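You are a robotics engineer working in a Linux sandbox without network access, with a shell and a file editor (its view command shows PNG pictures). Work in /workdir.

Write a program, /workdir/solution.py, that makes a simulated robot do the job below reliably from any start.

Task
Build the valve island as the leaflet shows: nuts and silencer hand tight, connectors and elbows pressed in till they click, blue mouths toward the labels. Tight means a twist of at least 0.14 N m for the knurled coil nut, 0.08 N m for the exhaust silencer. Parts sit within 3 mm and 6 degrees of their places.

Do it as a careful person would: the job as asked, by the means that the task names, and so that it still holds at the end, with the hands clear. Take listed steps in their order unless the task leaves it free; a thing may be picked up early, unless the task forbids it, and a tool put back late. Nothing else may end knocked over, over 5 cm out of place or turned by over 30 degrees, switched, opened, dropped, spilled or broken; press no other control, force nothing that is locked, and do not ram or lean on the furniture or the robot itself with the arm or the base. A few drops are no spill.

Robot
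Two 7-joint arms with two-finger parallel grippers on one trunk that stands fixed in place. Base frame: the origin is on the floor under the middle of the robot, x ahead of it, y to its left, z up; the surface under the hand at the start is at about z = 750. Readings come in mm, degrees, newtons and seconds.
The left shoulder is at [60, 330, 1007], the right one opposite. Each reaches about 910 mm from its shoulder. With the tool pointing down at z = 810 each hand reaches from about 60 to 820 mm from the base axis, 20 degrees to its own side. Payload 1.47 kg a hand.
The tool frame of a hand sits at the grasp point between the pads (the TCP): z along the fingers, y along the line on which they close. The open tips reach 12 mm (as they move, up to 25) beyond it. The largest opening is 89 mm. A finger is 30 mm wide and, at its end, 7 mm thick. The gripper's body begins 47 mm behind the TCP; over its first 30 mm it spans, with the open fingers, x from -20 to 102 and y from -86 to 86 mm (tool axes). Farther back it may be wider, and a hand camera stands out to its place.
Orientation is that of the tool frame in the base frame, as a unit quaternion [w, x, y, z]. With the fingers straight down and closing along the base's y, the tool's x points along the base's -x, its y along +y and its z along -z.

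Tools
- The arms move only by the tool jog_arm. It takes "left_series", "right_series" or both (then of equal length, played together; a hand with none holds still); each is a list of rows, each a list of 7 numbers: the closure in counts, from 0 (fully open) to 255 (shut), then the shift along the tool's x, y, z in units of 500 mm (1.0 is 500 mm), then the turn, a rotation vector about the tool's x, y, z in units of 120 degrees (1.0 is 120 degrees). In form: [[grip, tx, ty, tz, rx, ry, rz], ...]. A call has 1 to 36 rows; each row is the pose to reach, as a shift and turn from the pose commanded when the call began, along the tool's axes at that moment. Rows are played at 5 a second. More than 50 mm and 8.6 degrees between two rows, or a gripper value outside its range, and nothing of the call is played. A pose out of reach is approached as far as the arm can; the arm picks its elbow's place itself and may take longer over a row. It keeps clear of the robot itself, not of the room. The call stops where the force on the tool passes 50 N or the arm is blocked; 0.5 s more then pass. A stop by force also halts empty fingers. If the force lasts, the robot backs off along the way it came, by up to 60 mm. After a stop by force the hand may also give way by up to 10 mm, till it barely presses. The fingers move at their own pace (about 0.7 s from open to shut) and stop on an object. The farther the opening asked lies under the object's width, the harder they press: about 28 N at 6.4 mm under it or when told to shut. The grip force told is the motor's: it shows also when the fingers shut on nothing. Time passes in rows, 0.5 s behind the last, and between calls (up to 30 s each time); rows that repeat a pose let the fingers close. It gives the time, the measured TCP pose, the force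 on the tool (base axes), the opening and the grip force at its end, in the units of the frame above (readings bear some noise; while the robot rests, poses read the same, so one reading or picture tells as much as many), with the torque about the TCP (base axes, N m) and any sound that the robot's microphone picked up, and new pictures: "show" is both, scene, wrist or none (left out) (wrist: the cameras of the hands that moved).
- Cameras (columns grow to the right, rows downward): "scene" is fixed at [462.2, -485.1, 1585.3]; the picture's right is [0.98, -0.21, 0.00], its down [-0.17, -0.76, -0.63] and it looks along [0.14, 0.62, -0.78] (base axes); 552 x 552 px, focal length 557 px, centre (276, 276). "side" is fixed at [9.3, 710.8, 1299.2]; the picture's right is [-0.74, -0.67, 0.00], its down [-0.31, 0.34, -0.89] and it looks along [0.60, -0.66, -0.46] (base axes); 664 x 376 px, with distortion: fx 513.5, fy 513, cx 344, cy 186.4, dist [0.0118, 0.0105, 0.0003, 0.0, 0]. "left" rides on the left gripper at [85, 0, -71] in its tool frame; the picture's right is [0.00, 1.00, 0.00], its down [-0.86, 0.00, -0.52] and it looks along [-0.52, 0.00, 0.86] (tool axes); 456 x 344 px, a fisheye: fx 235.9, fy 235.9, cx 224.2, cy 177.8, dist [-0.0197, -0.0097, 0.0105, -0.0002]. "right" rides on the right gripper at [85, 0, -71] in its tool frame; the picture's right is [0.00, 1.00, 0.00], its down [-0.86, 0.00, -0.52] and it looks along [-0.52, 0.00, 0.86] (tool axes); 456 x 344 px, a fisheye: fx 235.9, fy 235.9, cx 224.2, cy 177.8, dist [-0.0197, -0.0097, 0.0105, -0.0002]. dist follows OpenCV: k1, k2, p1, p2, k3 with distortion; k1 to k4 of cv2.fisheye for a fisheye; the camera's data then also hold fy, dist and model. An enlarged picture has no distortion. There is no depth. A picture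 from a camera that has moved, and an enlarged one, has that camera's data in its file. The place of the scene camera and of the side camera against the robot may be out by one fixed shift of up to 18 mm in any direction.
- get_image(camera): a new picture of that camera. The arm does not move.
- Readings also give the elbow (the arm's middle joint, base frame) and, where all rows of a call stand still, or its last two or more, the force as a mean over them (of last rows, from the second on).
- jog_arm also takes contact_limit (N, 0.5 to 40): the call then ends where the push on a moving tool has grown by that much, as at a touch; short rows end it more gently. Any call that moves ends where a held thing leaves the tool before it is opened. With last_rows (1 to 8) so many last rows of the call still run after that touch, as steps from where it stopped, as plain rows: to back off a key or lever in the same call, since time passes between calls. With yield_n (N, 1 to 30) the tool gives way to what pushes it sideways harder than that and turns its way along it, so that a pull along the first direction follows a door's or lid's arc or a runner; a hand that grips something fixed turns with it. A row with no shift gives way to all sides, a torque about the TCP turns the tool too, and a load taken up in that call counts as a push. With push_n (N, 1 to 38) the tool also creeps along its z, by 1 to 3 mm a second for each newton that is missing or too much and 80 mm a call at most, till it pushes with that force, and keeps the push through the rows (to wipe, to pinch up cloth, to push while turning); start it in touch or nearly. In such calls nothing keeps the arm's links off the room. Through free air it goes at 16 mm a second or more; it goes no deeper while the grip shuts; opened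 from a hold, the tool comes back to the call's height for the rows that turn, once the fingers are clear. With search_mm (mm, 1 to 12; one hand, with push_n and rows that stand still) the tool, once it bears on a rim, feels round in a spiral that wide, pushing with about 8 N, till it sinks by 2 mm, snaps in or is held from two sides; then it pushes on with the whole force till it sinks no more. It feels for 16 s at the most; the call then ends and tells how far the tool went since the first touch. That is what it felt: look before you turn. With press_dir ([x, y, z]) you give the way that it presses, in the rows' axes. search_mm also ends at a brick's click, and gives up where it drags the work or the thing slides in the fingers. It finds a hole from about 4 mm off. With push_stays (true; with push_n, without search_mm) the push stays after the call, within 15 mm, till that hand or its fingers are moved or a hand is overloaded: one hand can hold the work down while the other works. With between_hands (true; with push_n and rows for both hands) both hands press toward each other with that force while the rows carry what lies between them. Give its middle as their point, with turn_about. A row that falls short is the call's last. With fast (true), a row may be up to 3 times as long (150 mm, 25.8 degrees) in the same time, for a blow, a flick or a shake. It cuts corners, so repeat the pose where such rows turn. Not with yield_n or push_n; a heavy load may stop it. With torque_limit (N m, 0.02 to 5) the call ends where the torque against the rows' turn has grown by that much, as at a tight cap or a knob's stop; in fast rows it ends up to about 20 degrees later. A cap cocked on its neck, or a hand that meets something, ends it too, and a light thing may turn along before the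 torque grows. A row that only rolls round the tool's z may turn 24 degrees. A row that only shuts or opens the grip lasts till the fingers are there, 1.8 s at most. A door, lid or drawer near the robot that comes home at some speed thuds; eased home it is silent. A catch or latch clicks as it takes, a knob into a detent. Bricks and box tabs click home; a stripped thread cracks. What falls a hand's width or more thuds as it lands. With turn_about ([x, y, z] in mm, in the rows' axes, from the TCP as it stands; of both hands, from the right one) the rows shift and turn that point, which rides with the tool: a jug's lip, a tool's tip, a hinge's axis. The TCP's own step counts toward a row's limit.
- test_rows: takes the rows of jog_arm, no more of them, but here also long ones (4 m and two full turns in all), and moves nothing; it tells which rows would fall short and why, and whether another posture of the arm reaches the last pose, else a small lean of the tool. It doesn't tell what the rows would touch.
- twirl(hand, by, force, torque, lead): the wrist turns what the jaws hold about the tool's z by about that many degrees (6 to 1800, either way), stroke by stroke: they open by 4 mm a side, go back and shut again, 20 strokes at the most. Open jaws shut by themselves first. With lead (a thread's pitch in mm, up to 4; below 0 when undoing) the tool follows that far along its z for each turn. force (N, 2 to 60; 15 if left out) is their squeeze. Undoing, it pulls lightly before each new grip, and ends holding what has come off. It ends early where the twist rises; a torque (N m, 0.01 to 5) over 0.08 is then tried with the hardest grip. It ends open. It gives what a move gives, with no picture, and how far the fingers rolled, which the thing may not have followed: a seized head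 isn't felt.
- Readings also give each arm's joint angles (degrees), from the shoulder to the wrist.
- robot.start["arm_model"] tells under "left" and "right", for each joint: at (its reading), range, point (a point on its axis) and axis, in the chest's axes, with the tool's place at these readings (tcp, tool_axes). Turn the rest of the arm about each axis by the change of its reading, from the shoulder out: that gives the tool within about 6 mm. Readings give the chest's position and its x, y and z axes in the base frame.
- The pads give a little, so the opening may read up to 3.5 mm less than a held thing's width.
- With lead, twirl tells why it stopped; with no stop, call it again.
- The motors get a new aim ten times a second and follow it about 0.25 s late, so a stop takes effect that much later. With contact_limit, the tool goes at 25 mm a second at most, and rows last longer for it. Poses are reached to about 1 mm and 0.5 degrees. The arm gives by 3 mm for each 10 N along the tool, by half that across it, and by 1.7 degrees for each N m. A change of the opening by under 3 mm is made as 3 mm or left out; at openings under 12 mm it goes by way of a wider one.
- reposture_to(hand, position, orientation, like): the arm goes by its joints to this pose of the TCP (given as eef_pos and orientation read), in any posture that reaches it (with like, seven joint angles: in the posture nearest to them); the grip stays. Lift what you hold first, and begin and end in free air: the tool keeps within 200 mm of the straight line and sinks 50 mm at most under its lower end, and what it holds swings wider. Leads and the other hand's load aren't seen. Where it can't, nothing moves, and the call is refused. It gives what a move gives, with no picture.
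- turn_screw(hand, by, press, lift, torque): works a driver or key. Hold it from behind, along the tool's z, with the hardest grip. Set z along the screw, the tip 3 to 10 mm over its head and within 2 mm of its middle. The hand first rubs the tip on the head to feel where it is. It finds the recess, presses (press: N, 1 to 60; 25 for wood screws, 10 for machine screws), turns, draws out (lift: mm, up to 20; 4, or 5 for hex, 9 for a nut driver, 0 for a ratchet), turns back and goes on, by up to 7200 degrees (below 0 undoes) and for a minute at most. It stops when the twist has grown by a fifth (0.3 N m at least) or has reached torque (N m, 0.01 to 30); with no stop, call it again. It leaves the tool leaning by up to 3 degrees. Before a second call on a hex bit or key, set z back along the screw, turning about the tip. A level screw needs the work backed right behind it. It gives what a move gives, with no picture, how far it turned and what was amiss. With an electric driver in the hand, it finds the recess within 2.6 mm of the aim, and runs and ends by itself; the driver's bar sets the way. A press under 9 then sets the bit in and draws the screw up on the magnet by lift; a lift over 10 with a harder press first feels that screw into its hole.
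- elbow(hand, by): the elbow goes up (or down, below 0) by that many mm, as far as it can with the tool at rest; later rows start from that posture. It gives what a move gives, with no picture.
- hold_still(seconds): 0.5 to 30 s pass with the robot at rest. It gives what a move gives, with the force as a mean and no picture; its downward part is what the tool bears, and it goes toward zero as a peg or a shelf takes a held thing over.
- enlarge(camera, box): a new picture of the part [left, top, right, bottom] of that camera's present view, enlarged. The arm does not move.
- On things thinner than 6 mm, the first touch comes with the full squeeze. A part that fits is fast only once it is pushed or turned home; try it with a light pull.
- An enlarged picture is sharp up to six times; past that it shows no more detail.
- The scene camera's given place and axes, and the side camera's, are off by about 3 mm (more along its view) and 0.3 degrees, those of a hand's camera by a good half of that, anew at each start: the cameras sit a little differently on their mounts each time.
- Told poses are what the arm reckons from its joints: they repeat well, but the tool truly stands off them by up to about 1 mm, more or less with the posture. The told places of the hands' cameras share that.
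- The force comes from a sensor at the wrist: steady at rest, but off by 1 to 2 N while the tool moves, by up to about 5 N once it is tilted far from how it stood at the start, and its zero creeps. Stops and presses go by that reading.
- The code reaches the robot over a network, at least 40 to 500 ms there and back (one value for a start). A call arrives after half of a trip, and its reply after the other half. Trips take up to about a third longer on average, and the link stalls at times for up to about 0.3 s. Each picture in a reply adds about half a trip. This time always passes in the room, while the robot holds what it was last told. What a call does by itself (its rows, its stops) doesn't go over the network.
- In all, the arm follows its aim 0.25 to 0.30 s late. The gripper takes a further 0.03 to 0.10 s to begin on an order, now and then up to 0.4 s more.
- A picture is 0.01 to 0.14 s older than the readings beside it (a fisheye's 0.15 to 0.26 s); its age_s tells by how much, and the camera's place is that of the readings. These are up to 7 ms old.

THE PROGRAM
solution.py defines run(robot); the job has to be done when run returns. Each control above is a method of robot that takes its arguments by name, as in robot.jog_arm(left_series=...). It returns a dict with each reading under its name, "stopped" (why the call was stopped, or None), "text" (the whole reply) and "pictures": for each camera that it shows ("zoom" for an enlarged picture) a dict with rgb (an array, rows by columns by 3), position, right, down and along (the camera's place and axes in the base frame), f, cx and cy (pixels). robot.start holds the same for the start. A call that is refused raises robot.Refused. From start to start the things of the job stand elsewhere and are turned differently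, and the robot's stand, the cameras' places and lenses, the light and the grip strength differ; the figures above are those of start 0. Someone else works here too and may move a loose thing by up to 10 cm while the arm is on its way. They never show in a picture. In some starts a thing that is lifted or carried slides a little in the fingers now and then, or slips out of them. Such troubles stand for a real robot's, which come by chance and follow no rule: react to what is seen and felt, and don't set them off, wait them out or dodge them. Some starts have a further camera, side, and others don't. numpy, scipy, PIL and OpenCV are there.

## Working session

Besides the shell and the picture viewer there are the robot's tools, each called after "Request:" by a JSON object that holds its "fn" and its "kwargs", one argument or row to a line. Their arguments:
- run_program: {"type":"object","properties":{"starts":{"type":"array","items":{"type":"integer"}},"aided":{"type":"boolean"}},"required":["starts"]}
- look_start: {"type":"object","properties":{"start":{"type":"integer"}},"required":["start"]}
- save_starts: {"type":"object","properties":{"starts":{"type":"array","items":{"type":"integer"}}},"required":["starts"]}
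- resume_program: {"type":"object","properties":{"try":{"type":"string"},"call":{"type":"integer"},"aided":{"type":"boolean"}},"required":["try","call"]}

Start 0 reads:
time: 0.0
left_eef_pos: [393.2, 244.0, 1095.0]
left_orientation: [0.0, 0.001, 1.0, 0.0]
left_force: [0.0, 0.0, 0.0]
left_wrist_torque: [0.0, 0.0, 0.0]
left_gripper_width: 88.8
left_gripper_force: 0.1
left_joint angles: [35.0, -27.0, -15.5, 120.5, -7.0, 85.7, -158.3]
left_elbow: [-4.0, 392.2, 1290.9]
right_eef_pos: [370.7, -125.8, 1080.3]
right_orientation: [0.0, -0.001, 1.0, -0.002]
right_force: [0.0, 0.0, 0.0]
right_wrist_torque: [0.0, 0.0, 0.0]
right_gripper_width: 88.8
right_gripper_force: 0.0
right_joint angles: [60.8, -22.5, -22.0, 118.7, -8.5, 82.6, -138.7]
right_elbow: [44.1, -398.0, 1296.0]
chest position: [0.1, -0.0, 1007.2]
chest axes: [[1.0, -0.0004, 0.0], [0.0004, 1.0, 0.0], [0.0, 0.0, 1.0]]
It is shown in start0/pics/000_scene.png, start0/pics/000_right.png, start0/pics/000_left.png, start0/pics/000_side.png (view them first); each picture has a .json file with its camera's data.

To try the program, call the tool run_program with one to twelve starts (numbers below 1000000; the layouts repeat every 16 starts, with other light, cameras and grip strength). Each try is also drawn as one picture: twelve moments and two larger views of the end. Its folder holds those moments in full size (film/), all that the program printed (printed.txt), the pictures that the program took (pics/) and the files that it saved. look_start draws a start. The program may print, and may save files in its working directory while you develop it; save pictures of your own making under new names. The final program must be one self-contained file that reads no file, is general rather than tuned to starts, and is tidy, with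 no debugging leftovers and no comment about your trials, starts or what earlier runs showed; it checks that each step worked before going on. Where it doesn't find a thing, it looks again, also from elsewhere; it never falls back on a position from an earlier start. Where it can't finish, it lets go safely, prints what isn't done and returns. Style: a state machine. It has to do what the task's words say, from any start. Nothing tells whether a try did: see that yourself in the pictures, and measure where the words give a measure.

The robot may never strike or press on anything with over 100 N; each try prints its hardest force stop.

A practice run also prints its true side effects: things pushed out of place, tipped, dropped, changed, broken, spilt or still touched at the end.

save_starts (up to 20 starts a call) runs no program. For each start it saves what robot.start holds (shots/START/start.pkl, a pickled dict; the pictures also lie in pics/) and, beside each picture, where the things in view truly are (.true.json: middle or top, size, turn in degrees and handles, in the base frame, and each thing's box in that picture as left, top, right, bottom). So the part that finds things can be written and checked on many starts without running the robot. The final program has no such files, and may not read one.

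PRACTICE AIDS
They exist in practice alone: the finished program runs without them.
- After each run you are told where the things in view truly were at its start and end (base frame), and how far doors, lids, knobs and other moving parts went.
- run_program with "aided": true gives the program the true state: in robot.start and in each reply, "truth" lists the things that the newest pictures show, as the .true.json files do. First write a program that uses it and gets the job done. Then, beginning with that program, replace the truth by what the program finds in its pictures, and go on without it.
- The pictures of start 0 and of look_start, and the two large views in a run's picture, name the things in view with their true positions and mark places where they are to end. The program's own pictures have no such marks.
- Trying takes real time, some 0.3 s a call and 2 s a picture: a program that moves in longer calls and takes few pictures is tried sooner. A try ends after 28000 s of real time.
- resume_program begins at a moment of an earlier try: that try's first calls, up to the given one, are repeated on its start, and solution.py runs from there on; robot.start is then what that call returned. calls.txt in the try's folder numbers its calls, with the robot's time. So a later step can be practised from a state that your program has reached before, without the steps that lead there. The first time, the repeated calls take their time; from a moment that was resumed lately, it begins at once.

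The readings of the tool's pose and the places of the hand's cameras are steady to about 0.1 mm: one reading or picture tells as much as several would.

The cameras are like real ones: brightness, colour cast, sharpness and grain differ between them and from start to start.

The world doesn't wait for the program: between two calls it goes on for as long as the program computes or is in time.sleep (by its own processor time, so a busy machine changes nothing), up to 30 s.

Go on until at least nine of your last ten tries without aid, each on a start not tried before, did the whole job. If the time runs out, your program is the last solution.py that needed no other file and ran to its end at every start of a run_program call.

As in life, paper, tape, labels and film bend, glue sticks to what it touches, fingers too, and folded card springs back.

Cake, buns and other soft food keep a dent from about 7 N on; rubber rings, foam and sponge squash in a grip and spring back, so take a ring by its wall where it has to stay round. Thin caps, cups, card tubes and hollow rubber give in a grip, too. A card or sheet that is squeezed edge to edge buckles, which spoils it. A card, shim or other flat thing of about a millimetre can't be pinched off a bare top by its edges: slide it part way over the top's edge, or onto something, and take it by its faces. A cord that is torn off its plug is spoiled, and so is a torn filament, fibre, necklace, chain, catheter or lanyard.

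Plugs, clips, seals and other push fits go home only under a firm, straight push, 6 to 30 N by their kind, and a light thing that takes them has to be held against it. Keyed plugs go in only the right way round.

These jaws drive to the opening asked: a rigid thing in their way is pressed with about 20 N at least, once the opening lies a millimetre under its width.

```bash
cd /workdir; ls -laR . | head -50; for f in start0/pics/*.json; do echo $f; cat $f; echo; done; nproc; free -g; python3 -V; pip list 2>/dev/null
```

```text
.:
total 16
drwxr-xr-x  4 agent agent 4096 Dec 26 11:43 .
drwxr-xr-x 22 root  root  4096 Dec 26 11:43 ..
drwxr-xr-x  2 agent agent 4096 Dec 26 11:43 pics
drwxr-xr-x  3 agent agent 4096 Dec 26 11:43 start0

./pics:
total 8
drwxr-xr-x 2 agent agent 4096 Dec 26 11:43 .
drwxr-xr-x 4 agent agent 4096 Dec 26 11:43 ..

./start0:
total 12
drwxr-xr-x 3 agent agent 4096 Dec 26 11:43 .
drwxr-xr-x 4 agent agent 4096 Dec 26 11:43 ..
drwxr-xr-x 2 agent agent 4096 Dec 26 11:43 pics

./start0/pics:
total 1440
drwxr-xr-x 2 agent agent   4096 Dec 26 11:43 .
drwxr-xr-x 3 agent agent   4096 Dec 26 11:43 ..
-rw-r--r-- 1 agent agent    273 Jan  1  1970 000_left.json
-rw-r--r-- 1 agent agent 264053 Jan  1  1970 000_left.png
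-rw-r--r-- 1 agent agent    273 Jan  1  1970 000_right.json
-rw-r--r-- 1 agent agent 237794 Jan  1  1970 000_right.png
-rw-r--r-- 1 agent agent    197 Jan  1  1970 000_scene.json
-rw-r--r-- 1 agent agent 498033 Jan  1  1970 000_scene.png
-rw-r--r-- 1 agent agent    269 Jan  1  1970 000_side.json
-rw-r--r-- 1 agent agent 438425 Jan  1  1970 000_side.png
start0/pics/000_left.json
{"position": [308.1, 243.9, 1165.7], "right": [0.0013, 1.0, -0.0005], "down": [0.8558, -0.0009, 0.5174], "along": [0.5174, -0.0011, -0.8558], "f": 235.9, "cx": 224.2, "cy": 177.8, "fy": 235.9, "dist": [-0.0197, -0.0097, 0.0105, -0.0002], "model": "fisheye", "age_s": 0.165}
start0/pics/000_right.json
{"position": [285.4, -125.3, 1150.1], "right": [-0.0021, 1.0, -0.004], "down": [0.8559, 0.0038, 0.5171], "along": [0.5171, -0.0023, -0.8559], "f": 235.9, "cx": 224.2, "cy": 177.8, "fy": 235.9, "dist": [-0.0197, -0.0097, 0.0105, -0.0002], "model": "fisheye", "age_s": 0.227}
start0/pics/000_scene.json
{"position": [462.2, -485.1, 1585.3], "right": [0.9767, -0.2148, 0.0], "down": [-0.1666, -0.7575, -0.6313], "along": [0.1356, 0.6165, -0.7756], "f": 557.1, "cx": 276.0, "cy": 276.0, "age_s": 0.125}
start0/pics/000_side.json
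{"position": [9.3, 710.8, 1299.2], "right": [-0.7398, -0.6729, 0.0], "down": [-0.3076, 0.3382, -0.8894], "along": [0.5984, -0.6579, -0.4572], "f": 513.5, "cx": 344.0, "cy": 186.4, "fy": 513.0, "dist": [0.0118, 0.0105, 0.0003, 0.0, 0], "model": "radial", "age_s": 0.109}
2
               total        used        free      shared  buff/cache   available
Mem:               3           0           3           0           0           3
Swap:              0           0           0
Python 3.13.15
```

View /workdir/start0/pics/000_scene.png

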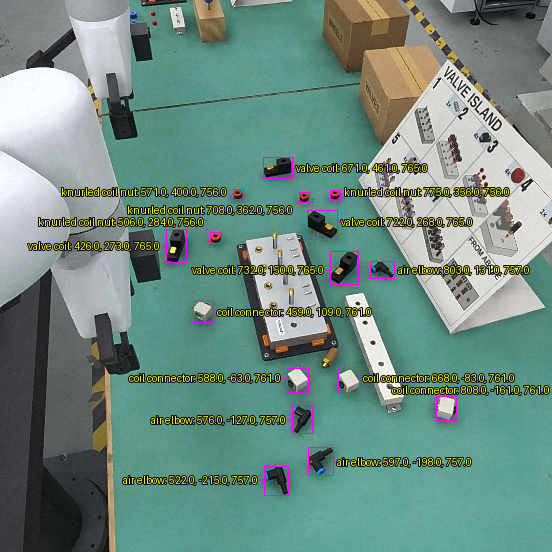

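View /workdir/start0/pics/000_right.png

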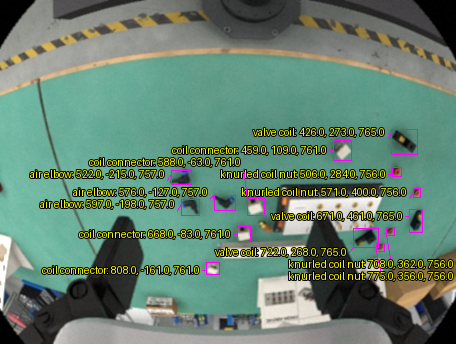

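View /workdir/start0/pics/000_left.png

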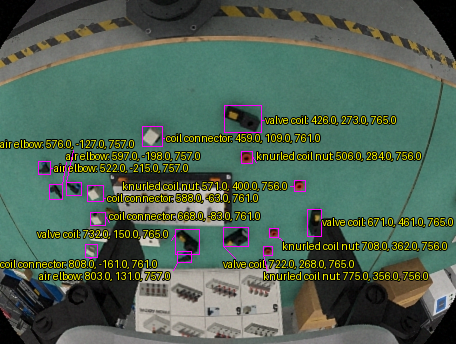

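View /workdir/start0/pics/000_side.png

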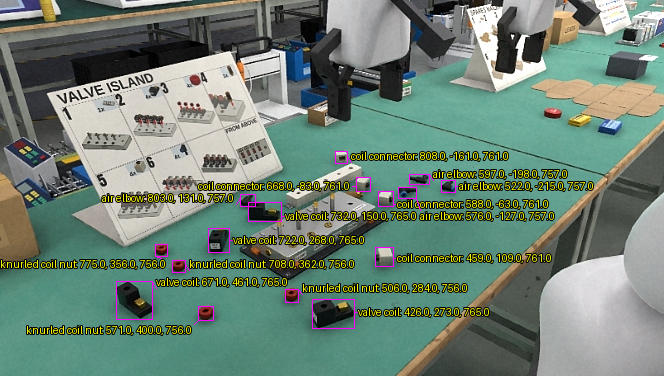

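Request:
{"fn": "save_starts", "kwargs": {
  "starts": [0,1,2,3,4,5,6,7,8,9,10,11,12,13,14,15]
}}

```text
shots/0: start.pkl, pics/000_scene.true.json, pics/000_right.true.json, pics/000_left.true.json, pics/000_side.true.json
shots/1: start.pkl, pics/000_scene.true.json, pics/000_right.true.json, pics/000_left.true.json, pics/000_side.true.json
shots/2: start.pkl, pics/000_scene.true.json, pics/000_right.true.json, pics/000_left.true.json, pics/000_side.true.json
shots/3: start.pkl, pics/000_scene.true.json, pics/000_right.true.json, pics/000_left.true.json, pics/000_side.true.json
shots/4: start.pkl, pics/000_scene.true.json, pics/000_right.true.json, pics/000_left.true.json, pics/000_side.true.json
shots/5: start.pkl, pics/000_scene.true.json, pics/000_right.true.json, pics/000_left.true.json, pics/000_side.true.json
shots/6: start.pkl, pics/000_scene.true.json, pics/000_right.true.json, pics/000_left.true.json, pics/000_side.true.json
shots/7: start.pkl, pics/000_scene.true.json, pics/000_right.true.json, pics/000_left.true.json, pics/000_side.true.json
shots/8: start.pkl, pics/000_scene.true.json, pics/000_right.true.json, pics/000_left.true.json, pics/000_side.true.json
shots/9: start.pkl, pics/000_scene.true.json, pics/000_right.true.json, pics/000_left.true.json, pics/000_side.true.json
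shots/10: start.pkl, pics/000_scene.true.json, pics/000_right.true.json, pics/000_left.true.json, pics/000_side.true.json
shots/11: start.pkl, pics/000_scene.true.json, pics/000_right.true.json, pics/000_left.true.json, pics/000_side.true.json
shots/12: start.pkl, pics/000_scene.true.json, pics/000_right.true.json, pics/000_left.true.json, pics/000_side.true.json
shots/13: start.pkl, pics/000_scene.true.json, pics/000_right.true.json, pics/000_left.true.json, pics/000_side.true.json
shots/14: start.pkl, pics/000_scene.true.json, pics/000_right.true.json, pics/000_left.true.json, pics/000_side.true.json
shots/15: start.pkl, pics/000_scene.true.json, pics/000_right.true.json, pics/000_left.true.json, pics/000_side.true.json
```

```bash
cd /workdir; ls shots/0 shots/0/pics; cat shots/0/pics/000_scene.true.json; echo; python3 -c "
import pickle
d=pickle.load(open('shots/0/start.pkl','rb'))
for k,v in d.items():
    if k=='pictures':
        for c,p in v.items(): print(c,{a:(b if a!='rgb' else b.shape) for a,b in p.items()})
    else: print(k,':',v)
"; python3 -c "import numpy,scipy,cv2,PIL;print(numpy.__version__,scipy.__version__,cv2.__version__,PIL.__version__)"; python3 -c "import matplotlib; print(matplotlib.__version__)"; python3 -c "import torch"; which gcc g++ cc
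```

```text
shots/0:
pics
start.pkl

shots/0/pics:
000_left.json
000_left.png
000_left.true.json
000_right.json
000_right.png
000_right.true.json
000_scene.json
000_scene.png
000_scene.true.json
000_side.json
000_side.png
000_side.true.json
{"time_s": 0.0, "things": [{"name": "valve coil", "centre": [671.0, 461.0, 765.0], "size": [22.0, 60.0, 30.0], "yaw": 94.0, "tilt": 0, "foot_top_z": [750.0, 780.0], "box": [263, 157, 292, 178]}, {"name": "valve coil", "centre": [722.0, 268.0, 765.0], "size": [22.0, 60.0, 30.0], "yaw": -139.0, "tilt": 0, "foot_top_z": [750.0, 780.0], "box": [307, 210, 337, 239]}, {"name": "valve coil", "centre": [426.0, 273.0, 765.0], "size": [22.0, 60.0, 30.0], "yaw": 159.0, "tilt": 0, "foot_top_z": [750.0, 780.0], "box": [166, 229, 186, 262]}, {"name": "valve coil", "centre": [732.0, 150.0, 765.0], "size": [22.0, 60.0, 30.0], "yaw": 128.0, "tilt": 0, "foot_top_z": [750.0, 780.0], "box": [330, 251, 358, 284]}, {"name": "knurled coil nut", "centre": [708.0, 362.0, 756.0], "size": [21.0, 21.0, 13.0], "yaw": 56.0, "tilt": 0, "foot_top_z": [750.0, 763.0], "box": [299, 192, 309, 202]}, {"name": "knurled coil nut", "centre": [506.0, 284.0, 756.0], "size": [21.0, 21.0, 13.0], "yaw": 112.0, "tilt": 0, "foot_top_z": [750.0, 763.0], "box": [210, 232, 221, 243]}, {"name": "knurled coil nut", "centre": [571.0, 400.0, 756.0], "size": [21.0, 21.0, 13.0], "yaw": -64.0, "tilt": 0, "foot_top_z": [750.0, 763.0], "box": [233, 189, 243, 199]}, {"name": "knurled coil nut", "centre": [775.0, 356.0, 756.0], "size": [21.0, 21.0, 13.0], "yaw": -43.0, "tilt": 0, "foot_top_z": [750.0, 763.0], "box": [330, 190, 340, 200]}, {"name": "coil connector", "centre": [459.0, 109.0, 761.0], "size": [22.0, 27.0, 27.0], "yaw": -14.0, "tilt": 90, "foot_top_z": [750.0, 772.0], "box": [193,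 301, 213, 322]}, {"name": "coil connector", "centre": [808.0, -161.0, 761.0], "size": [22.0, 27.0, 27.0], "yaw": -31.0, "tilt": 90, "foot_top_z": [750.0, 772.0], "box": [436, 396, 456, 420]}, {"name": "coil connector", "centre": [588.0, -63.0, 761.0], "size": [22.0, 27.0, 27.0], "yaw": -158.0, "tilt": 90, "foot_top_z": [750.0, 772.0], "box": [287, 368, 308, 392]}, {"name": "coil connector", "centre": [668.0, -83.0, 761.0], "size": [22.0, 27.0, 27.0], "yaw": -165.0, "tilt": 90, "foot_top_z": [750.0, 772.0], "box": [338, 369, 359, 393]}, {"name": "air elbow", "centre": [522.0, -215.0, 757.0], "size": [14.0, 29.0, 40.0], "yaw": 4.0, "tilt": 90, "foot_top_z": [750.0, 764.0], "box": [264, 466, 288, 495]}, {"name": "air elbow", "centre": [803.0, 131.0, 757.0], "size": [14.0, 29.0, 40.0], "yaw": 22.0, "tilt": 90, "foot_top_z": [750.0, 764.0], "box": [370, 261, 394, 278]}, {"name": "air elbow", "centre": [597.0, -198.0, 757.0], "size": [14.0, 29.0, 40.0], "yaw": 107.0, "tilt": 90, "foot_top_z": [750.0, 764.0], "box": [308, 447, 333, 475]}, {"name": "air elbow", "centre": [576.0, -127.0, 757.0], "size": [14.0, 29.0, 40.0], "yaw": -45.0, "tilt": 90, "foot_top_z": [750.0, 764.0], "box": [292, 405, 312, 433]}]}
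stopped : None
text : time: 0.0
left_eef_pos: [393.2, 244.0, 1095.0]
left_orientation: [0.0, 0.001, 1.0, 0.0]
left_force: [0.0, 0.0, 0.0]
left_wrist_torque: [0.0, 0.0, 0.0]
left_gripper_width: 88.8
left_gripper_force: 0.1
left_joint angles: [35.0, -27.0, -15.5, 120.5, -7.0, 85.7, -158.3]
left_elbow: [-4.0, 392.2, 1290.9]
right_eef_pos: [370.7, -125.8, 1080.3]
right_orientation: [0.0, -0.001, 1.0, -0.002]
right_force: [0.0, 0.0, 0.0]
right_wrist_torque: [0.0, 0.0, 0.0]
right_gripper_width: 88.8
right_gripper_force: 0.0
right_joint angles: [60.8, -22.5, -22.0, 118.7, -8.5, 82.6, -138.7]
right_elbow: [44.1, -398.0, 1296.0]
chest position: [0.1, -0.0, 1007.2]
chest axes: [[1.0, -0.0004, 0.0], [0.0004, 1.0, 0.0], [0.0, 0.0, 1.0]]
time : 0.0
left_eef_pos : [393.2, 244.0, 1095.0]
left_orientation : [0.0, 0.001, 1.0, 0.0]
left_force : [0.0, 0.0, 0.0]
left_wrist_torque : [0.0, 0.0, 0.0]
left_gripper_width : 88.8
left_gripper_force : 0.1
left_joint angles : [35.0, -27.0, -15.5, 120.5, -7.0, 85.7, -158.3]
left_elbow : [-4.0, 392.2, 1290.9]
right_eef_pos : [370.7, -125.8, 1080.3]
right_orientation : [0.0, -0.001, 1.0, -0.002]
right_force : [0.0, 0.0, 0.0]
right_wrist_torque : [0.0, 0.0, 0.0]
right_gripper_width : 88.8
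right_gripper_force : 0.0
right_joint angles : [60.8, -22.5, -22.0, 118.7, -8.5, 82.6, -138.7]
right_elbow : [44.1, -398.0, 1296.0]
chest position : [0.1, -0.0, 1007.2]
chest axes : [[1.0, -0.0004, 0.0], [0.0004, 1.0, 0.0], [0.0, 0.0, 1.0]]
scene {'position': array([ 462.2, -485.1, 1585.3]), 'right': array([ 0.9767, -0.2148,  0.    ]), 'down': array([-0.1666, -0.7575, -0.6313]), 'along': array([ 0.1356,  0.6165, -0.7756]), 'f': 557.1, 'cx': 276.0, 'cy': 276.0, 'age_s': 0.125, 'rgb': (552, 552, 3)}
right {'position': array([ 285.4, -125.3, 1150.1]), 'right': array([-0.0021,  1.    , -0.004 ]), 'down': array([0.8559, 0.0038, 0.5171]), 'along': array([ 0.5171, -0.0023, -0.8559]), 'f': 235.9, 'cx': 224.2, 'cy': 177.8, 'fy': 235.9, 'dist': array([-0.0197, -0.0097,  0.0105, -0.0002]), 'model': 'fisheye', 'age_s': 0.227, 'rgb': (344, 456, 3)}
left {'position': array([ 308.1,  243.9, 1165.7]), 'right': array([ 1.3e-03,  1.0e+00, -5.0e-04]), 'down': array([ 0.8558, -0.0009,  0.5174]), 'along': array([ 0.5174, -0.0011, -0.8558]), 'f': 235.9, 'cx': 224.2, 'cy': 177.8, 'fy': 235.9, 'dist': array([-0.0197, -0.0097,  0.0105, -0.0002]), 'model': 'fisheye', 'age_s': 0.165, 'rgb': (344, 456, 3)}
side {'position': array([   9.3,  710.8, 1299.2]), 'right': array([-0.7398, -0.6729,  0.    ]), 'down': array([-0.3076,  0.3382, -0.8894]), 'along': array([ 0.5984, -0.6579, -0.4572]), 'f': 513.5, 'cx': 344.0, 'cy': 186.4, 'fy': 513.0, 'dist': array([0.0118, 0.0105, 0.0003, 0.    , 0.    ]), 'model': 'radial', 'age_s': 0.109, 'rgb': (376, 664, 3)}
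arm_model : {'left': {'at': [35.05, -26.99, -15.51, 120.49, -7.0, 85.65, -158.35], 'range': [[-175.0, 175.0], [-116.0, 118.0], [-175.0, 175.0], [-3.0, 181.0], [-175.0, 175.0], [-95.0, 178.0], [-175.0, 175.0]], 'point': [[60.0, 330.0, 0.0], [60.0, 330.0, 0.0], [-48.9, 406.4, 261.1], [-3.9, 392.0, 284.0], [322.3, 272.3, 334.9], [322.3, 272.3, 334.9], [393.0, 244.3, 238.0]], 'axis': [[0.0, 0.0, -1.0], [0.5743, 0.8187, 0.0], [0.3715, -0.2606, -0.8911], [0.3583, 0.9257, -0.1213], [-0.9265, 0.3686, 0.0754], [0.3696, 0.9292, 0.0002], [-0.0005, 0.0, 1.0]], 'slides': [False, False, False, False, False, False, False], 'tcp': [393.1, 244.3, 88.2], 'tool_axes': [[-1.0, 0.0007, -0.0005], [0.0007, 1.0, 0.0], [0.0005, 0.0, -1.0]]}, 'right': {'at': [60.84, -22.5, -22.02, 118.65, -8.5, 82.56, -138.67], 'range': [[-175.0, 175.0], [-116.0, 118.0], [-175.0, 175.0], [-3.0, 181.0], [-175.0, 175.0], [-95.0, 178.0], [-175.0, 175.0]], 'point': [[60.0, -330.0, 0.0], [60.0, -330.0, 0.0], [5.4, -427.9, 270.7], [44.5, -398.3, 289.3], [313.9, -175.2, 320.3], [313.9, -175.2, 320.3], [370.8, -125.2, 223.1]], 'axis': [[0.0, 0.0, 1.0], [-0.8733, 0.4872, 0.0], [-0.1865, -0.3343, 0.9239], [-0.6409, 0.7541, 0.1435], [0.7428, 0.6564, -0.1316], [-0.6625, 0.7491, -0.0031], [0.0004, -0.0038, -1.0]], 'slides': [False, False, False, False, False, False, False], 'tcp': [370.9, -125.8, 73.3], 'tool_axes': [[-1.0, -0.0028, -0.0004], [-0.0028, 1.0, -0.0038], [0.0004, -0.0038, -1.0]]}}
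2.3.5 1.16.1 4.12.0 12.3.0Traceback (most recent call last):
  File "<string>", line 1, in <module>
    import matplotlib; print(matplotlib.__version__)
    ^^^^^^^^^^^^^^^^^
ModuleNotFoundError: No module named 'matplotlib'
Traceback (most recent call last):
  File "<string>", line 1, in <module>
    import torch
ModuleNotFoundError: No module named 'torch'
which: no gcc in (/usr/local/sbin:/usr/local/bin:/usr/sbin:/usr/bin:/sbin:/bin)
which: no g++ in (/usr/local/sbin:/usr/local/bin:/usr/sbin:/usr/bin:/sbin:/bin)
which: no cc in (/usr/local/sbin:/usr/local/bin:/usr/sbin:/usr/bin:/sbin:/bin)
```

```bash
cd /workdir; mkdir -p tmp; python3 -c "
import pickle,cv2,numpy as np
ims=[]
for s in range(16):
    d=pickle.load(open(f'shots/{s}/start.pkl','rb'))
    print(s,list(d['pictures']),d['left_eef_pos'],d['right_eef_pos'],d['chest position'],d['pictures']['scene']['position'],d['pictures']['scene']['rgb'].shape,d['pictures']['scene']['f'],d['pictures']['left']['rgb'].shape,d['pictures']['left']['f'], d['pictures']['left'].get('model'))
    ims.append(cv2.resize(d['pictures']['scene']['rgb'][...,::-1],(552,552)))
for k in range(4):
    q=ims[4*k:4*k+4]
    cv2.imwrite(f'tmp/m{k}.png',np.vstack([np.hstack(q[:2]),np.hstack(q[2:])]))
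import json
for s in range(16):
    names={}
    for c in ['scene','left','right','side']:
        try: t=json.load(open(f'shots/{s}/pics/000_{c}.true.json'))
        except: continue
        for x in t['things']: names.setdefault(x['name'],{})[tuple(x['centre'])]=x
    print(s,{k:len(v) for k,v in names.items()})
    if s==0:
        for k,v in names.items():
            for x in v.values(): print(x)
"
```

```text
0 ['scene', 'right', 'left', 'side'] [393.2, 244.0, 1095.0] [370.7, -125.8, 1080.3] [0.1, -0.0, 1007.2] [ 462.2 -485.1 1585.3] (552, 552, 3) 557.1 (344, 456, 3) 235.9 fisheye
1 ['scene', 'right', 'left', 'side'] [406.1, 221.9, 1065.4] [375.3, -111.3, 1070.3] [0.3, -0.1, 1007.0] [ 206.7 -616.9 1512.3] (552, 552, 3) 604.2 (344, 456, 3) 235.9 fisheye
2 ['scene', 'right', 'left', 'side'] [425.1, 182.0, 1073.9] [444.6, -129.2, 1009.6] [0.0, -0.1, 1007.1] [1069.8  -76.2 1518.2] (552, 552, 3) 514.5 (344, 456, 3) 235.9 fisheye
3 ['scene', 'right', 'left', 'side'] [427.9, 176.3, 1036.1] [429.5, -173.0, 1053.7] [0.1, 0.1, 1007.0] [ 435.3  751.3 1407. ] (552, 552, 3) 498.5 (344, 456, 3) 235.9 fisheye
4 ['scene', 'right', 'left', 'side'] [419.7, 194.6, 1044.5] [373.9, -116.2, 1093.7] [-0.1, -0.1, 1007.1] [ -54.2 1055.2 1530. ] (552, 552, 3) 758.3 (344, 456, 3) 235.9 fisheye
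5 ['scene', 'right', 'left', 'side'] [434.6, 158.7, 1054.0] [517.6, -239.3, 1000.5] [0.0, 0.1, 1007.1] [1035.6  389.4 1436.6] (552, 552, 3) 553.4 (344, 456, 3) 235.9 fisheye
6 ['scene', 'right', 'left', 'side'] [381.2, 262.8, 1086.9] [391.0, -26.3, 1082.4] [-0.0, 0.1, 1007.2] [ 171.8 -547.7 1494.8] (552, 552, 3) 642.7 (344, 456, 3) 235.9 fisheye
7 ['scene', 'right', 'left', 'side'] [345.6, 184.4, 1109.6] [447.1, -118.8, 1051.9] [0.2, 0.3, 1006.8] [ 354.9  536.  1598.1] (552, 552, 3) 651.6 (344, 456, 3) 235.9 fisheye
8 ['scene', 'right', 'left', 'side'] [448.3, 115.3, 1054.5] [400.4, -231.8, 1068.7] [-0.1, 0.2, 1007.2] [ 975.4 -404.  1580.5] (552, 552, 3) 570.0 (344, 456, 3) 235.9 fisheye
9 ['scene', 'right', 'left', 'side'] [445.2, 123.1, 1032.2] [351.4, -170.7, 1095.4] [0.1, -0.1, 1007.1] [ 232.4 -762.  1402.7] (552, 552, 3) 542.1 (344, 456, 3) 235.9 fisheye
10 ['scene', 'right', 'left', 'side'] [422.1, 189.6, 1006.0] [442.0, -137.7, 1032.0] [0.1, -0.0, 1007.0] [ 197.7 -750.  1459.8] (552, 552, 3) 650.4 (344, 456, 3) 235.9 fisheye
11 ['scene', 'right', 'left', 'side'] [435.6, 156.8, 1009.0] [403.7, -226.3, 1091.0] [-0.1, -0.2, 1007.0] [1225.2  171.9 1456.6] (552, 552, 3) 509.2 (344, 456, 3) 235.9 fisheye
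12 ['scene', 'right', 'left', 'side'] [417.0, 201.9, 1035.1] [366.1, -138.9, 1103.9] [0.1, -0.2, 1007.1] [-143.7  932.5 1575.9] (552, 552, 3) 758.3 (344, 456, 3) 235.9 fisheye
13 ['scene', 'right', 'left', 'side'] [429.3, 171.5, 1043.3] [447.6, -117.6, 1038.4] [0.0, -0.1, 1006.9] [ 223.2  939.  1717.2] (552, 552, 3) 758.3 (344, 456, 3) 235.9 fisheye
14 ['scene', 'right', 'left', 'side'] [365.5, 141.9, 1095.8] [419.8, -194.8, 1070.5] [0.0, -0.2, 1007.1] [ 867.2 -407.5 1553.4] (552, 552, 3) 573.1 (344, 456, 3) 235.9 fisheye
15 ['scene', 'right', 'left', 'side'] [492.1, 84.9, 1097.4] [403.5, -226.8, 1045.3] [-0.0, -0.1, 1007.0] [ 312.9  603.1 1409.4] (552, 552, 3) 587.1 (344, 456, 3) 235.9 fisheye
0 {'valve coil': 4, 'knurled coil nut': 4, 'coil connector': 4, 'air elbow': 4}
{'name': 'valve coil', 'centre': [671.0, 461.0, 765.0], 'size': [22.0, 60.0, 30.0], 'yaw': 94.0, 'tilt': 0, 'foot_top_z': [750.0, 780.0], 'box': [116, 281, 152, 319]}
{'name': 'valve coil', 'centre': [722.0, 268.0, 765.0], 'size': [22.0, 60.0, 30.0], 'yaw': -139.0, 'tilt': 0, 'foot_top_z': [750.0, 780.0], 'box': [208, 228, 229, 252]}
{'name': 'valve coil', 'centre': [426.0, 273.0, 765.0], 'size': [22.0, 60.0, 30.0], 'yaw': 159.0, 'tilt': 0, 'foot_top_z': [750.0, 780.0], 'box': [312, 299, 354, 328]}
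{'name': 'valve coil', 'centre': [732.0, 150.0, 765.0], 'size': [22.0, 60.0, 30.0], 'yaw': 128.0, 'tilt': 0, 'foot_top_z': [750.0, 780.0], 'box': [248, 202, 281, 221]}
{'name': 'knurled coil nut', 'centre': [708.0, 362.0, 756.0], 'size': [21.0, 21.0, 13.0], 'yaw': 56.0, 'tilt': 0, 'foot_top_z': [750.0, 763.0], 'box': [172, 260, 185, 272]}
{'name': 'knurled coil nut', 'centre': [506.0, 284.0, 756.0], 'size': [21.0, 21.0, 13.0], 'yaw': 112.0, 'tilt': 0, 'foot_top_z': [750.0, 763.0], 'box': [285, 289, 298, 302]}
{'name': 'knurled coil nut', 'centre': [571.0, 400.0, 756.0], 'size': [21.0, 21.0, 13.0], 'yaw': -64.0, 'tilt': 0, 'foot_top_z': [750.0, 763.0], 'box': [198, 306, 213, 320]}
{'name': 'knurled coil nut', 'centre': [775.0, 356.0, 756.0], 'size': [21.0, 21.0, 13.0], 'yaw': -43.0, 'tilt': 0, 'foot_top_z': [750.0, 763.0], 'box': [155, 244, 167, 256]}
{'name': 'coil connector', 'centre': [459.0, 109.0, 761.0], 'size': [22.0, 27.0, 27.0], 'yaw': -14.0, 'tilt': 90, 'foot_top_z': [750.0, 772.0], 'box': [375, 247, 393, 266]}
{'name': 'coil connector', 'centre': [808.0, -161.0, 761.0], 'size': [22.0, 27.0, 27.0], 'yaw': -31.0, 'tilt': 90, 'foot_top_z': [750.0, 772.0], 'box': [335, 151, 347, 163]}
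{'name': 'coil connector', 'centre': [588.0, -63.0, 761.0], 'size': [22.0, 27.0, 27.0], 'yaw': -158.0, 'tilt': 90, 'foot_top_z': [750.0, 772.0], 'box': [378, 191, 393, 206]}
{'name': 'coil connector', 'centre': [668.0, -83.0, 761.0], 'size': [22.0, 27.0, 27.0], 'yaw': -165.0, 'tilt': 90, 'foot_top_z': [750.0, 772.0], 'box': [356, 177, 370, 191]}
{'name': 'air elbow', 'centre': [522.0, -215.0, 757.0], 'size': [14.0, 29.0, 40.0], 'yaw': 4.0, 'tilt': 90, 'foot_top_z': [750.0, 764.0], 'box': [441, 180, 455, 192]}
{'name': 'air elbow', 'centre': [803.0, 131.0, 757.0], 'size': [14.0, 29.0, 40.0], 'yaw': 22.0, 'tilt': 90, 'foot_top_z': [750.0, 764.0], 'box': [240, 194, 255, 206]}
{'name': 'air elbow', 'centre': [597.0, -198.0, 757.0], 'size': [14.0, 29.0, 40.0], 'yaw': 107.0, 'tilt': 90, 'foot_top_z': [750.0, 764.0], 'box': [409, 174, 429, 184]}
{'name': 'air elbow', 'centre': [576.0, -127.0, 757.0], 'size': [14.0, 29.0, 40.0], 'yaw': -45.0, 'tilt': 90, 'foot_top_z': [750.0, 764.0], 'box': [398, 187, 416, 198]}
1 {'valve coil': 4, 'knurled coil nut': 4, 'coil connector': 4, 'air elbow': 4}
2 {'valve coil': 4, 'knurled coil nut': 4, 'coil connector': 4, 'air elbow': 4}
3 {'valve coil': 4, 'knurled coil nut': 4, 'coil connector': 4, 'air elbow': 4}
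4 {'valve coil': 4, 'knurled coil nut': 4, 'coil connector': 4, 'air elbow': 4}
5 {'valve coil': 4, 'knurled coil nut': 4, 'coil connector': 4, 'air elbow': 4}
6 {'valve coil': 4, 'knurled coil nut': 4, 'coil connector': 4, 'air elbow': 4}
7 {'valve coil': 4, 'knurled coil nut': 4, 'coil connector': 4, 'air elbow': 4}
8 {'valve coil': 4, 'knurled coil nut': 4, 'coil connector': 4, 'air elbow': 4}
9 {'valve coil': 4, 'knurled coil nut': 4, 'coil connector': 4, 'air elbow': 4}
10 {'valve coil': 4, 'knurled coil nut': 4, 'coil connector': 4, 'air elbow': 4}
11 {'valve coil': 4, 'knurled coil nut': 4, 'coil connector': 4, 'air elbow': 4}
12 {'valve coil': 4, 'knurled coil nut': 4, 'coil connector': 4, 'air elbow': 4}
13 {'valve coil': 4, 'knurled coil nut': 4, 'coil connector': 4, 'air elbow': 4}
14 {'valve coil': 4, 'knurled coil nut': 4, 'coil connector': 4, 'air elbow': 4}
15 {'valve coil': 4, 'knurled coil nut': 4, 'coil connector': 4, 'air elbow': 4}
```

View /workdir/tmp/m0.png

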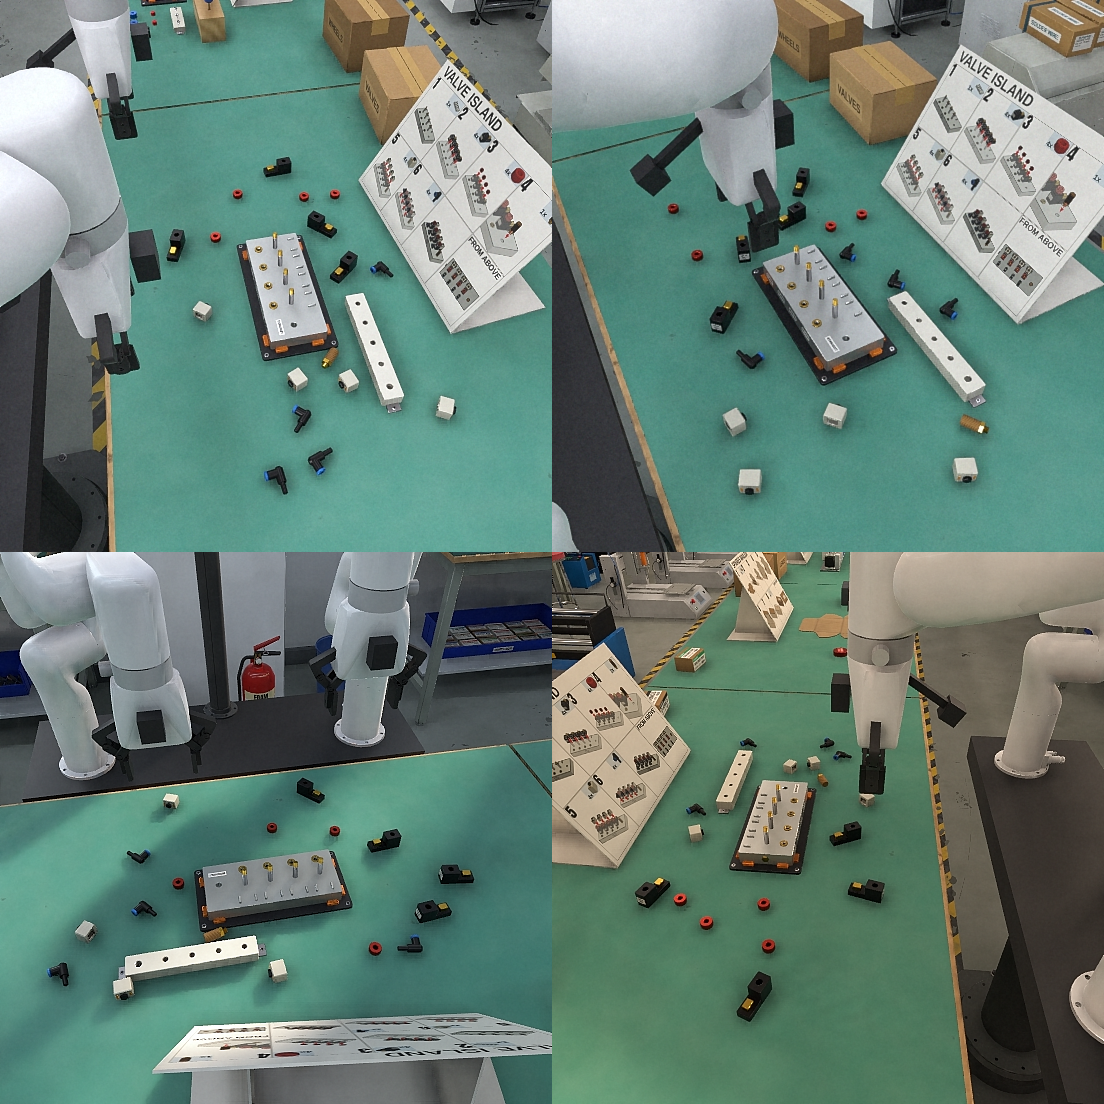

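View /workdir/tmp/m1.png

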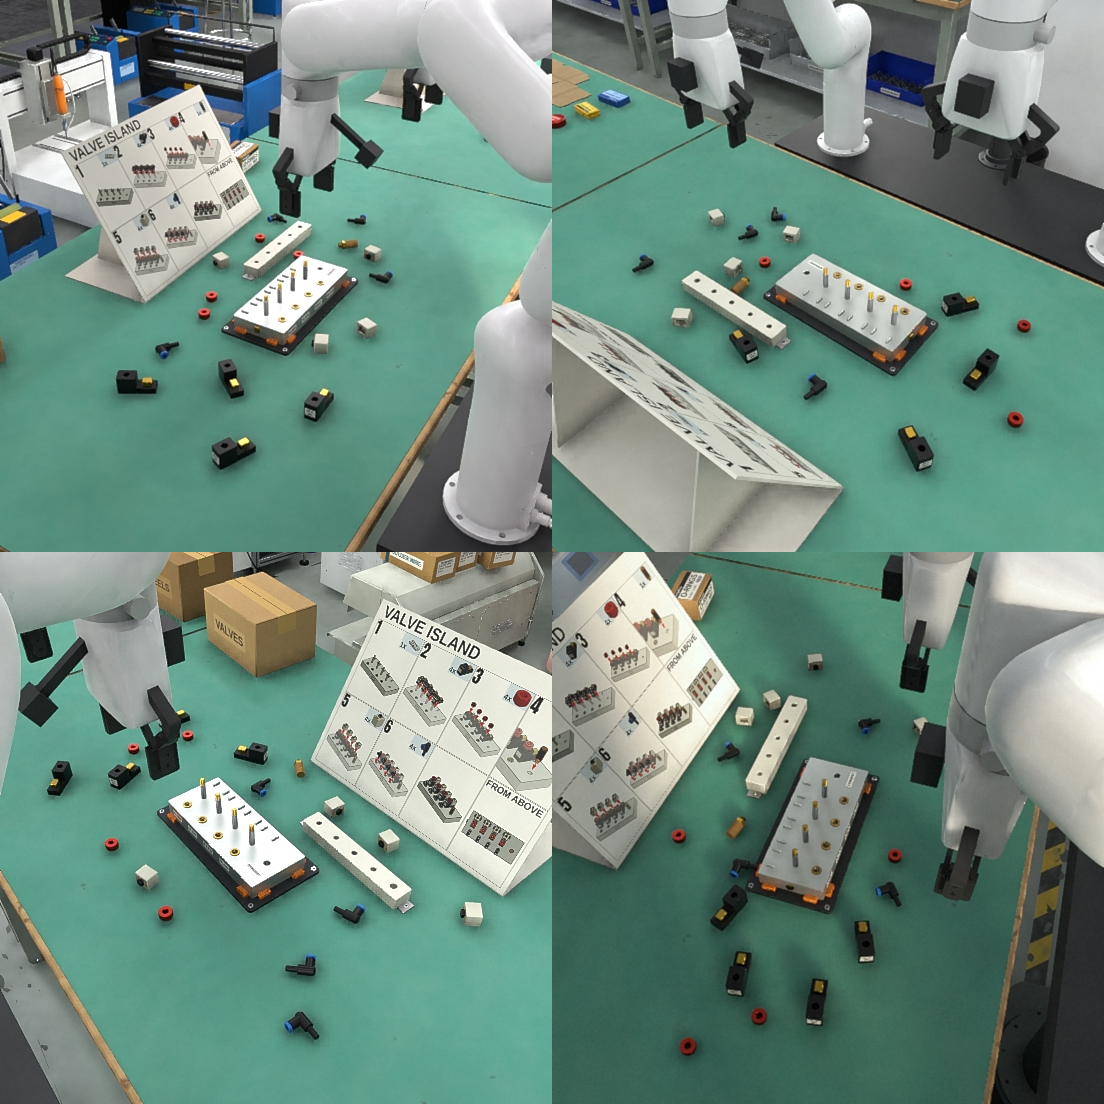

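View /workdir/tmp/m2.png

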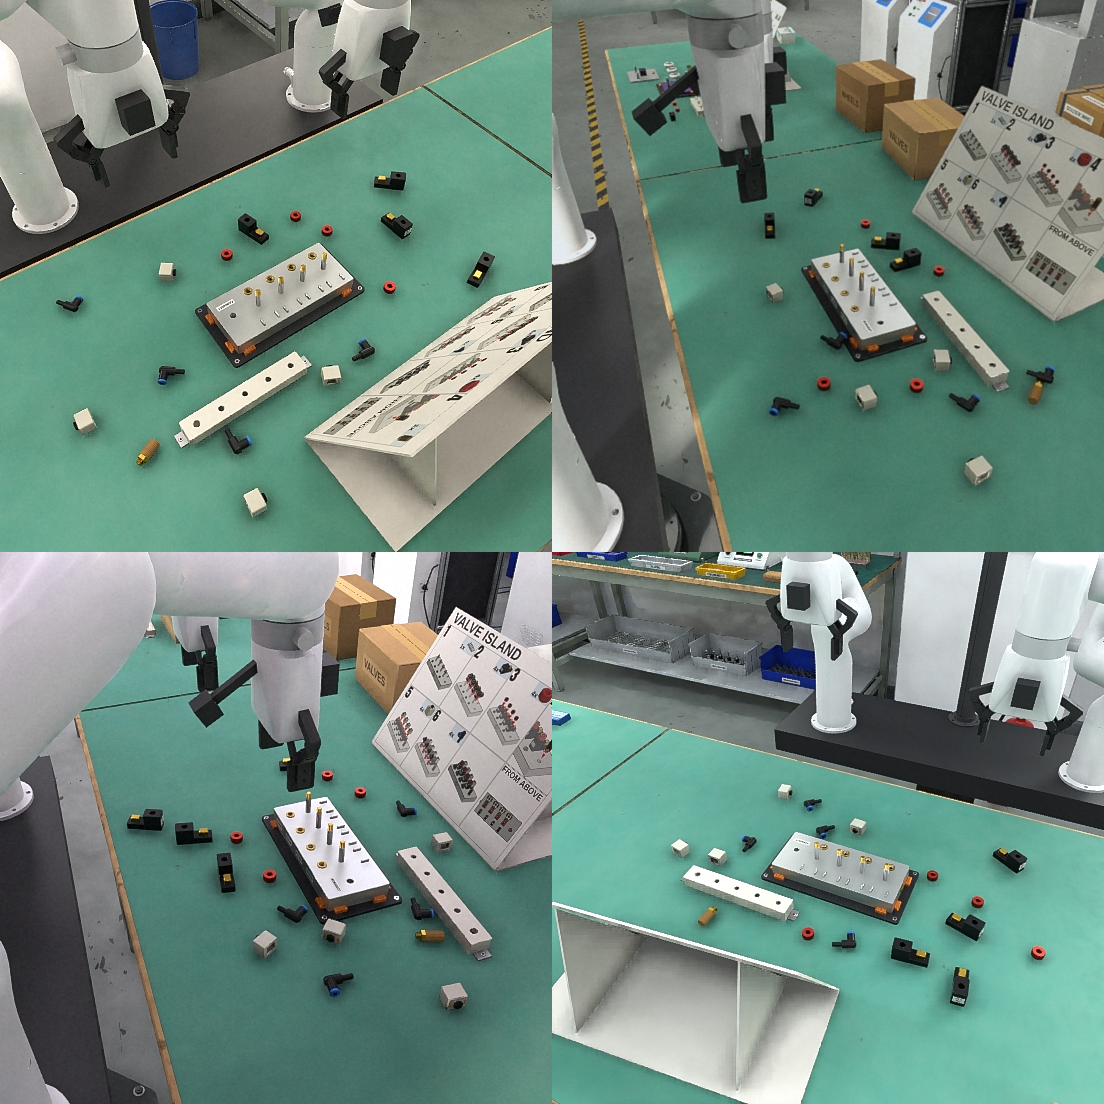

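View /workdir/tmp/m3.png

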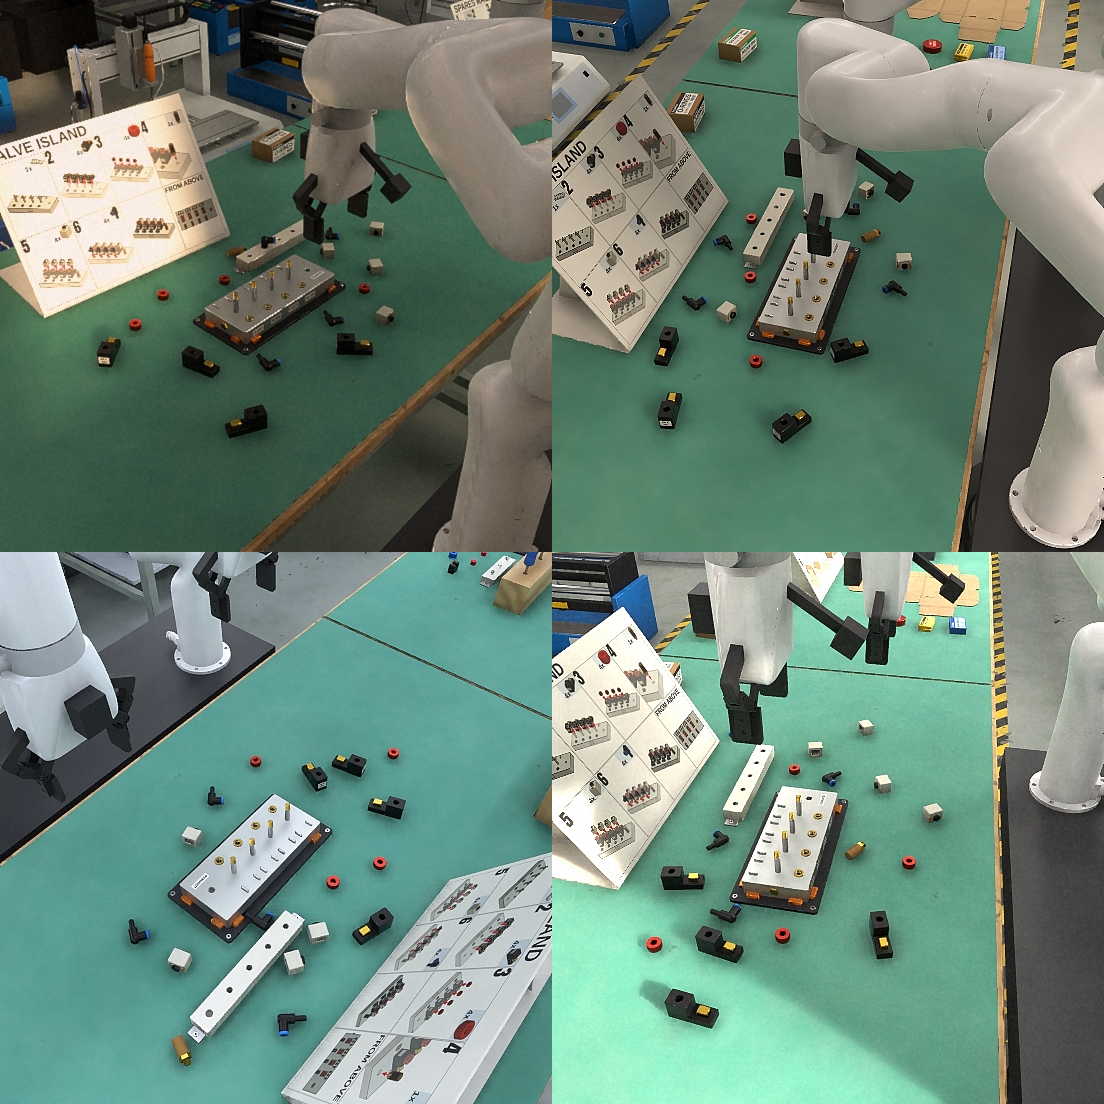

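```bash
cd /workdir; cat > solution.py <<'EOF'
import numpy as np, cv2
def run(robot):
    print([k for k in robot.start])
    print(dir(robot))
    t=robot.start.get('truth')
    print(t)
    boxes=[[350,50,450,150],[410,70,510,170],[455,100,552,197],[315,150,415,250],[355,165,455,265],[405,200,505,300],[452,220,552,320],[150,220,330,400],[290,245,430,385]]
    for i,b in enumerate(boxes):
        r=robot.enlarge(camera='scene',box=b)
        p=r['pictures']['zoom']
        print(r['text'],{k:(v if k!='rgb' else v.shape) for k,v in p.items()})
        cv2.imwrite(f'leaf{i}.png',p['rgb'][...,::-1])
EOF
```

```text
(no output)
```

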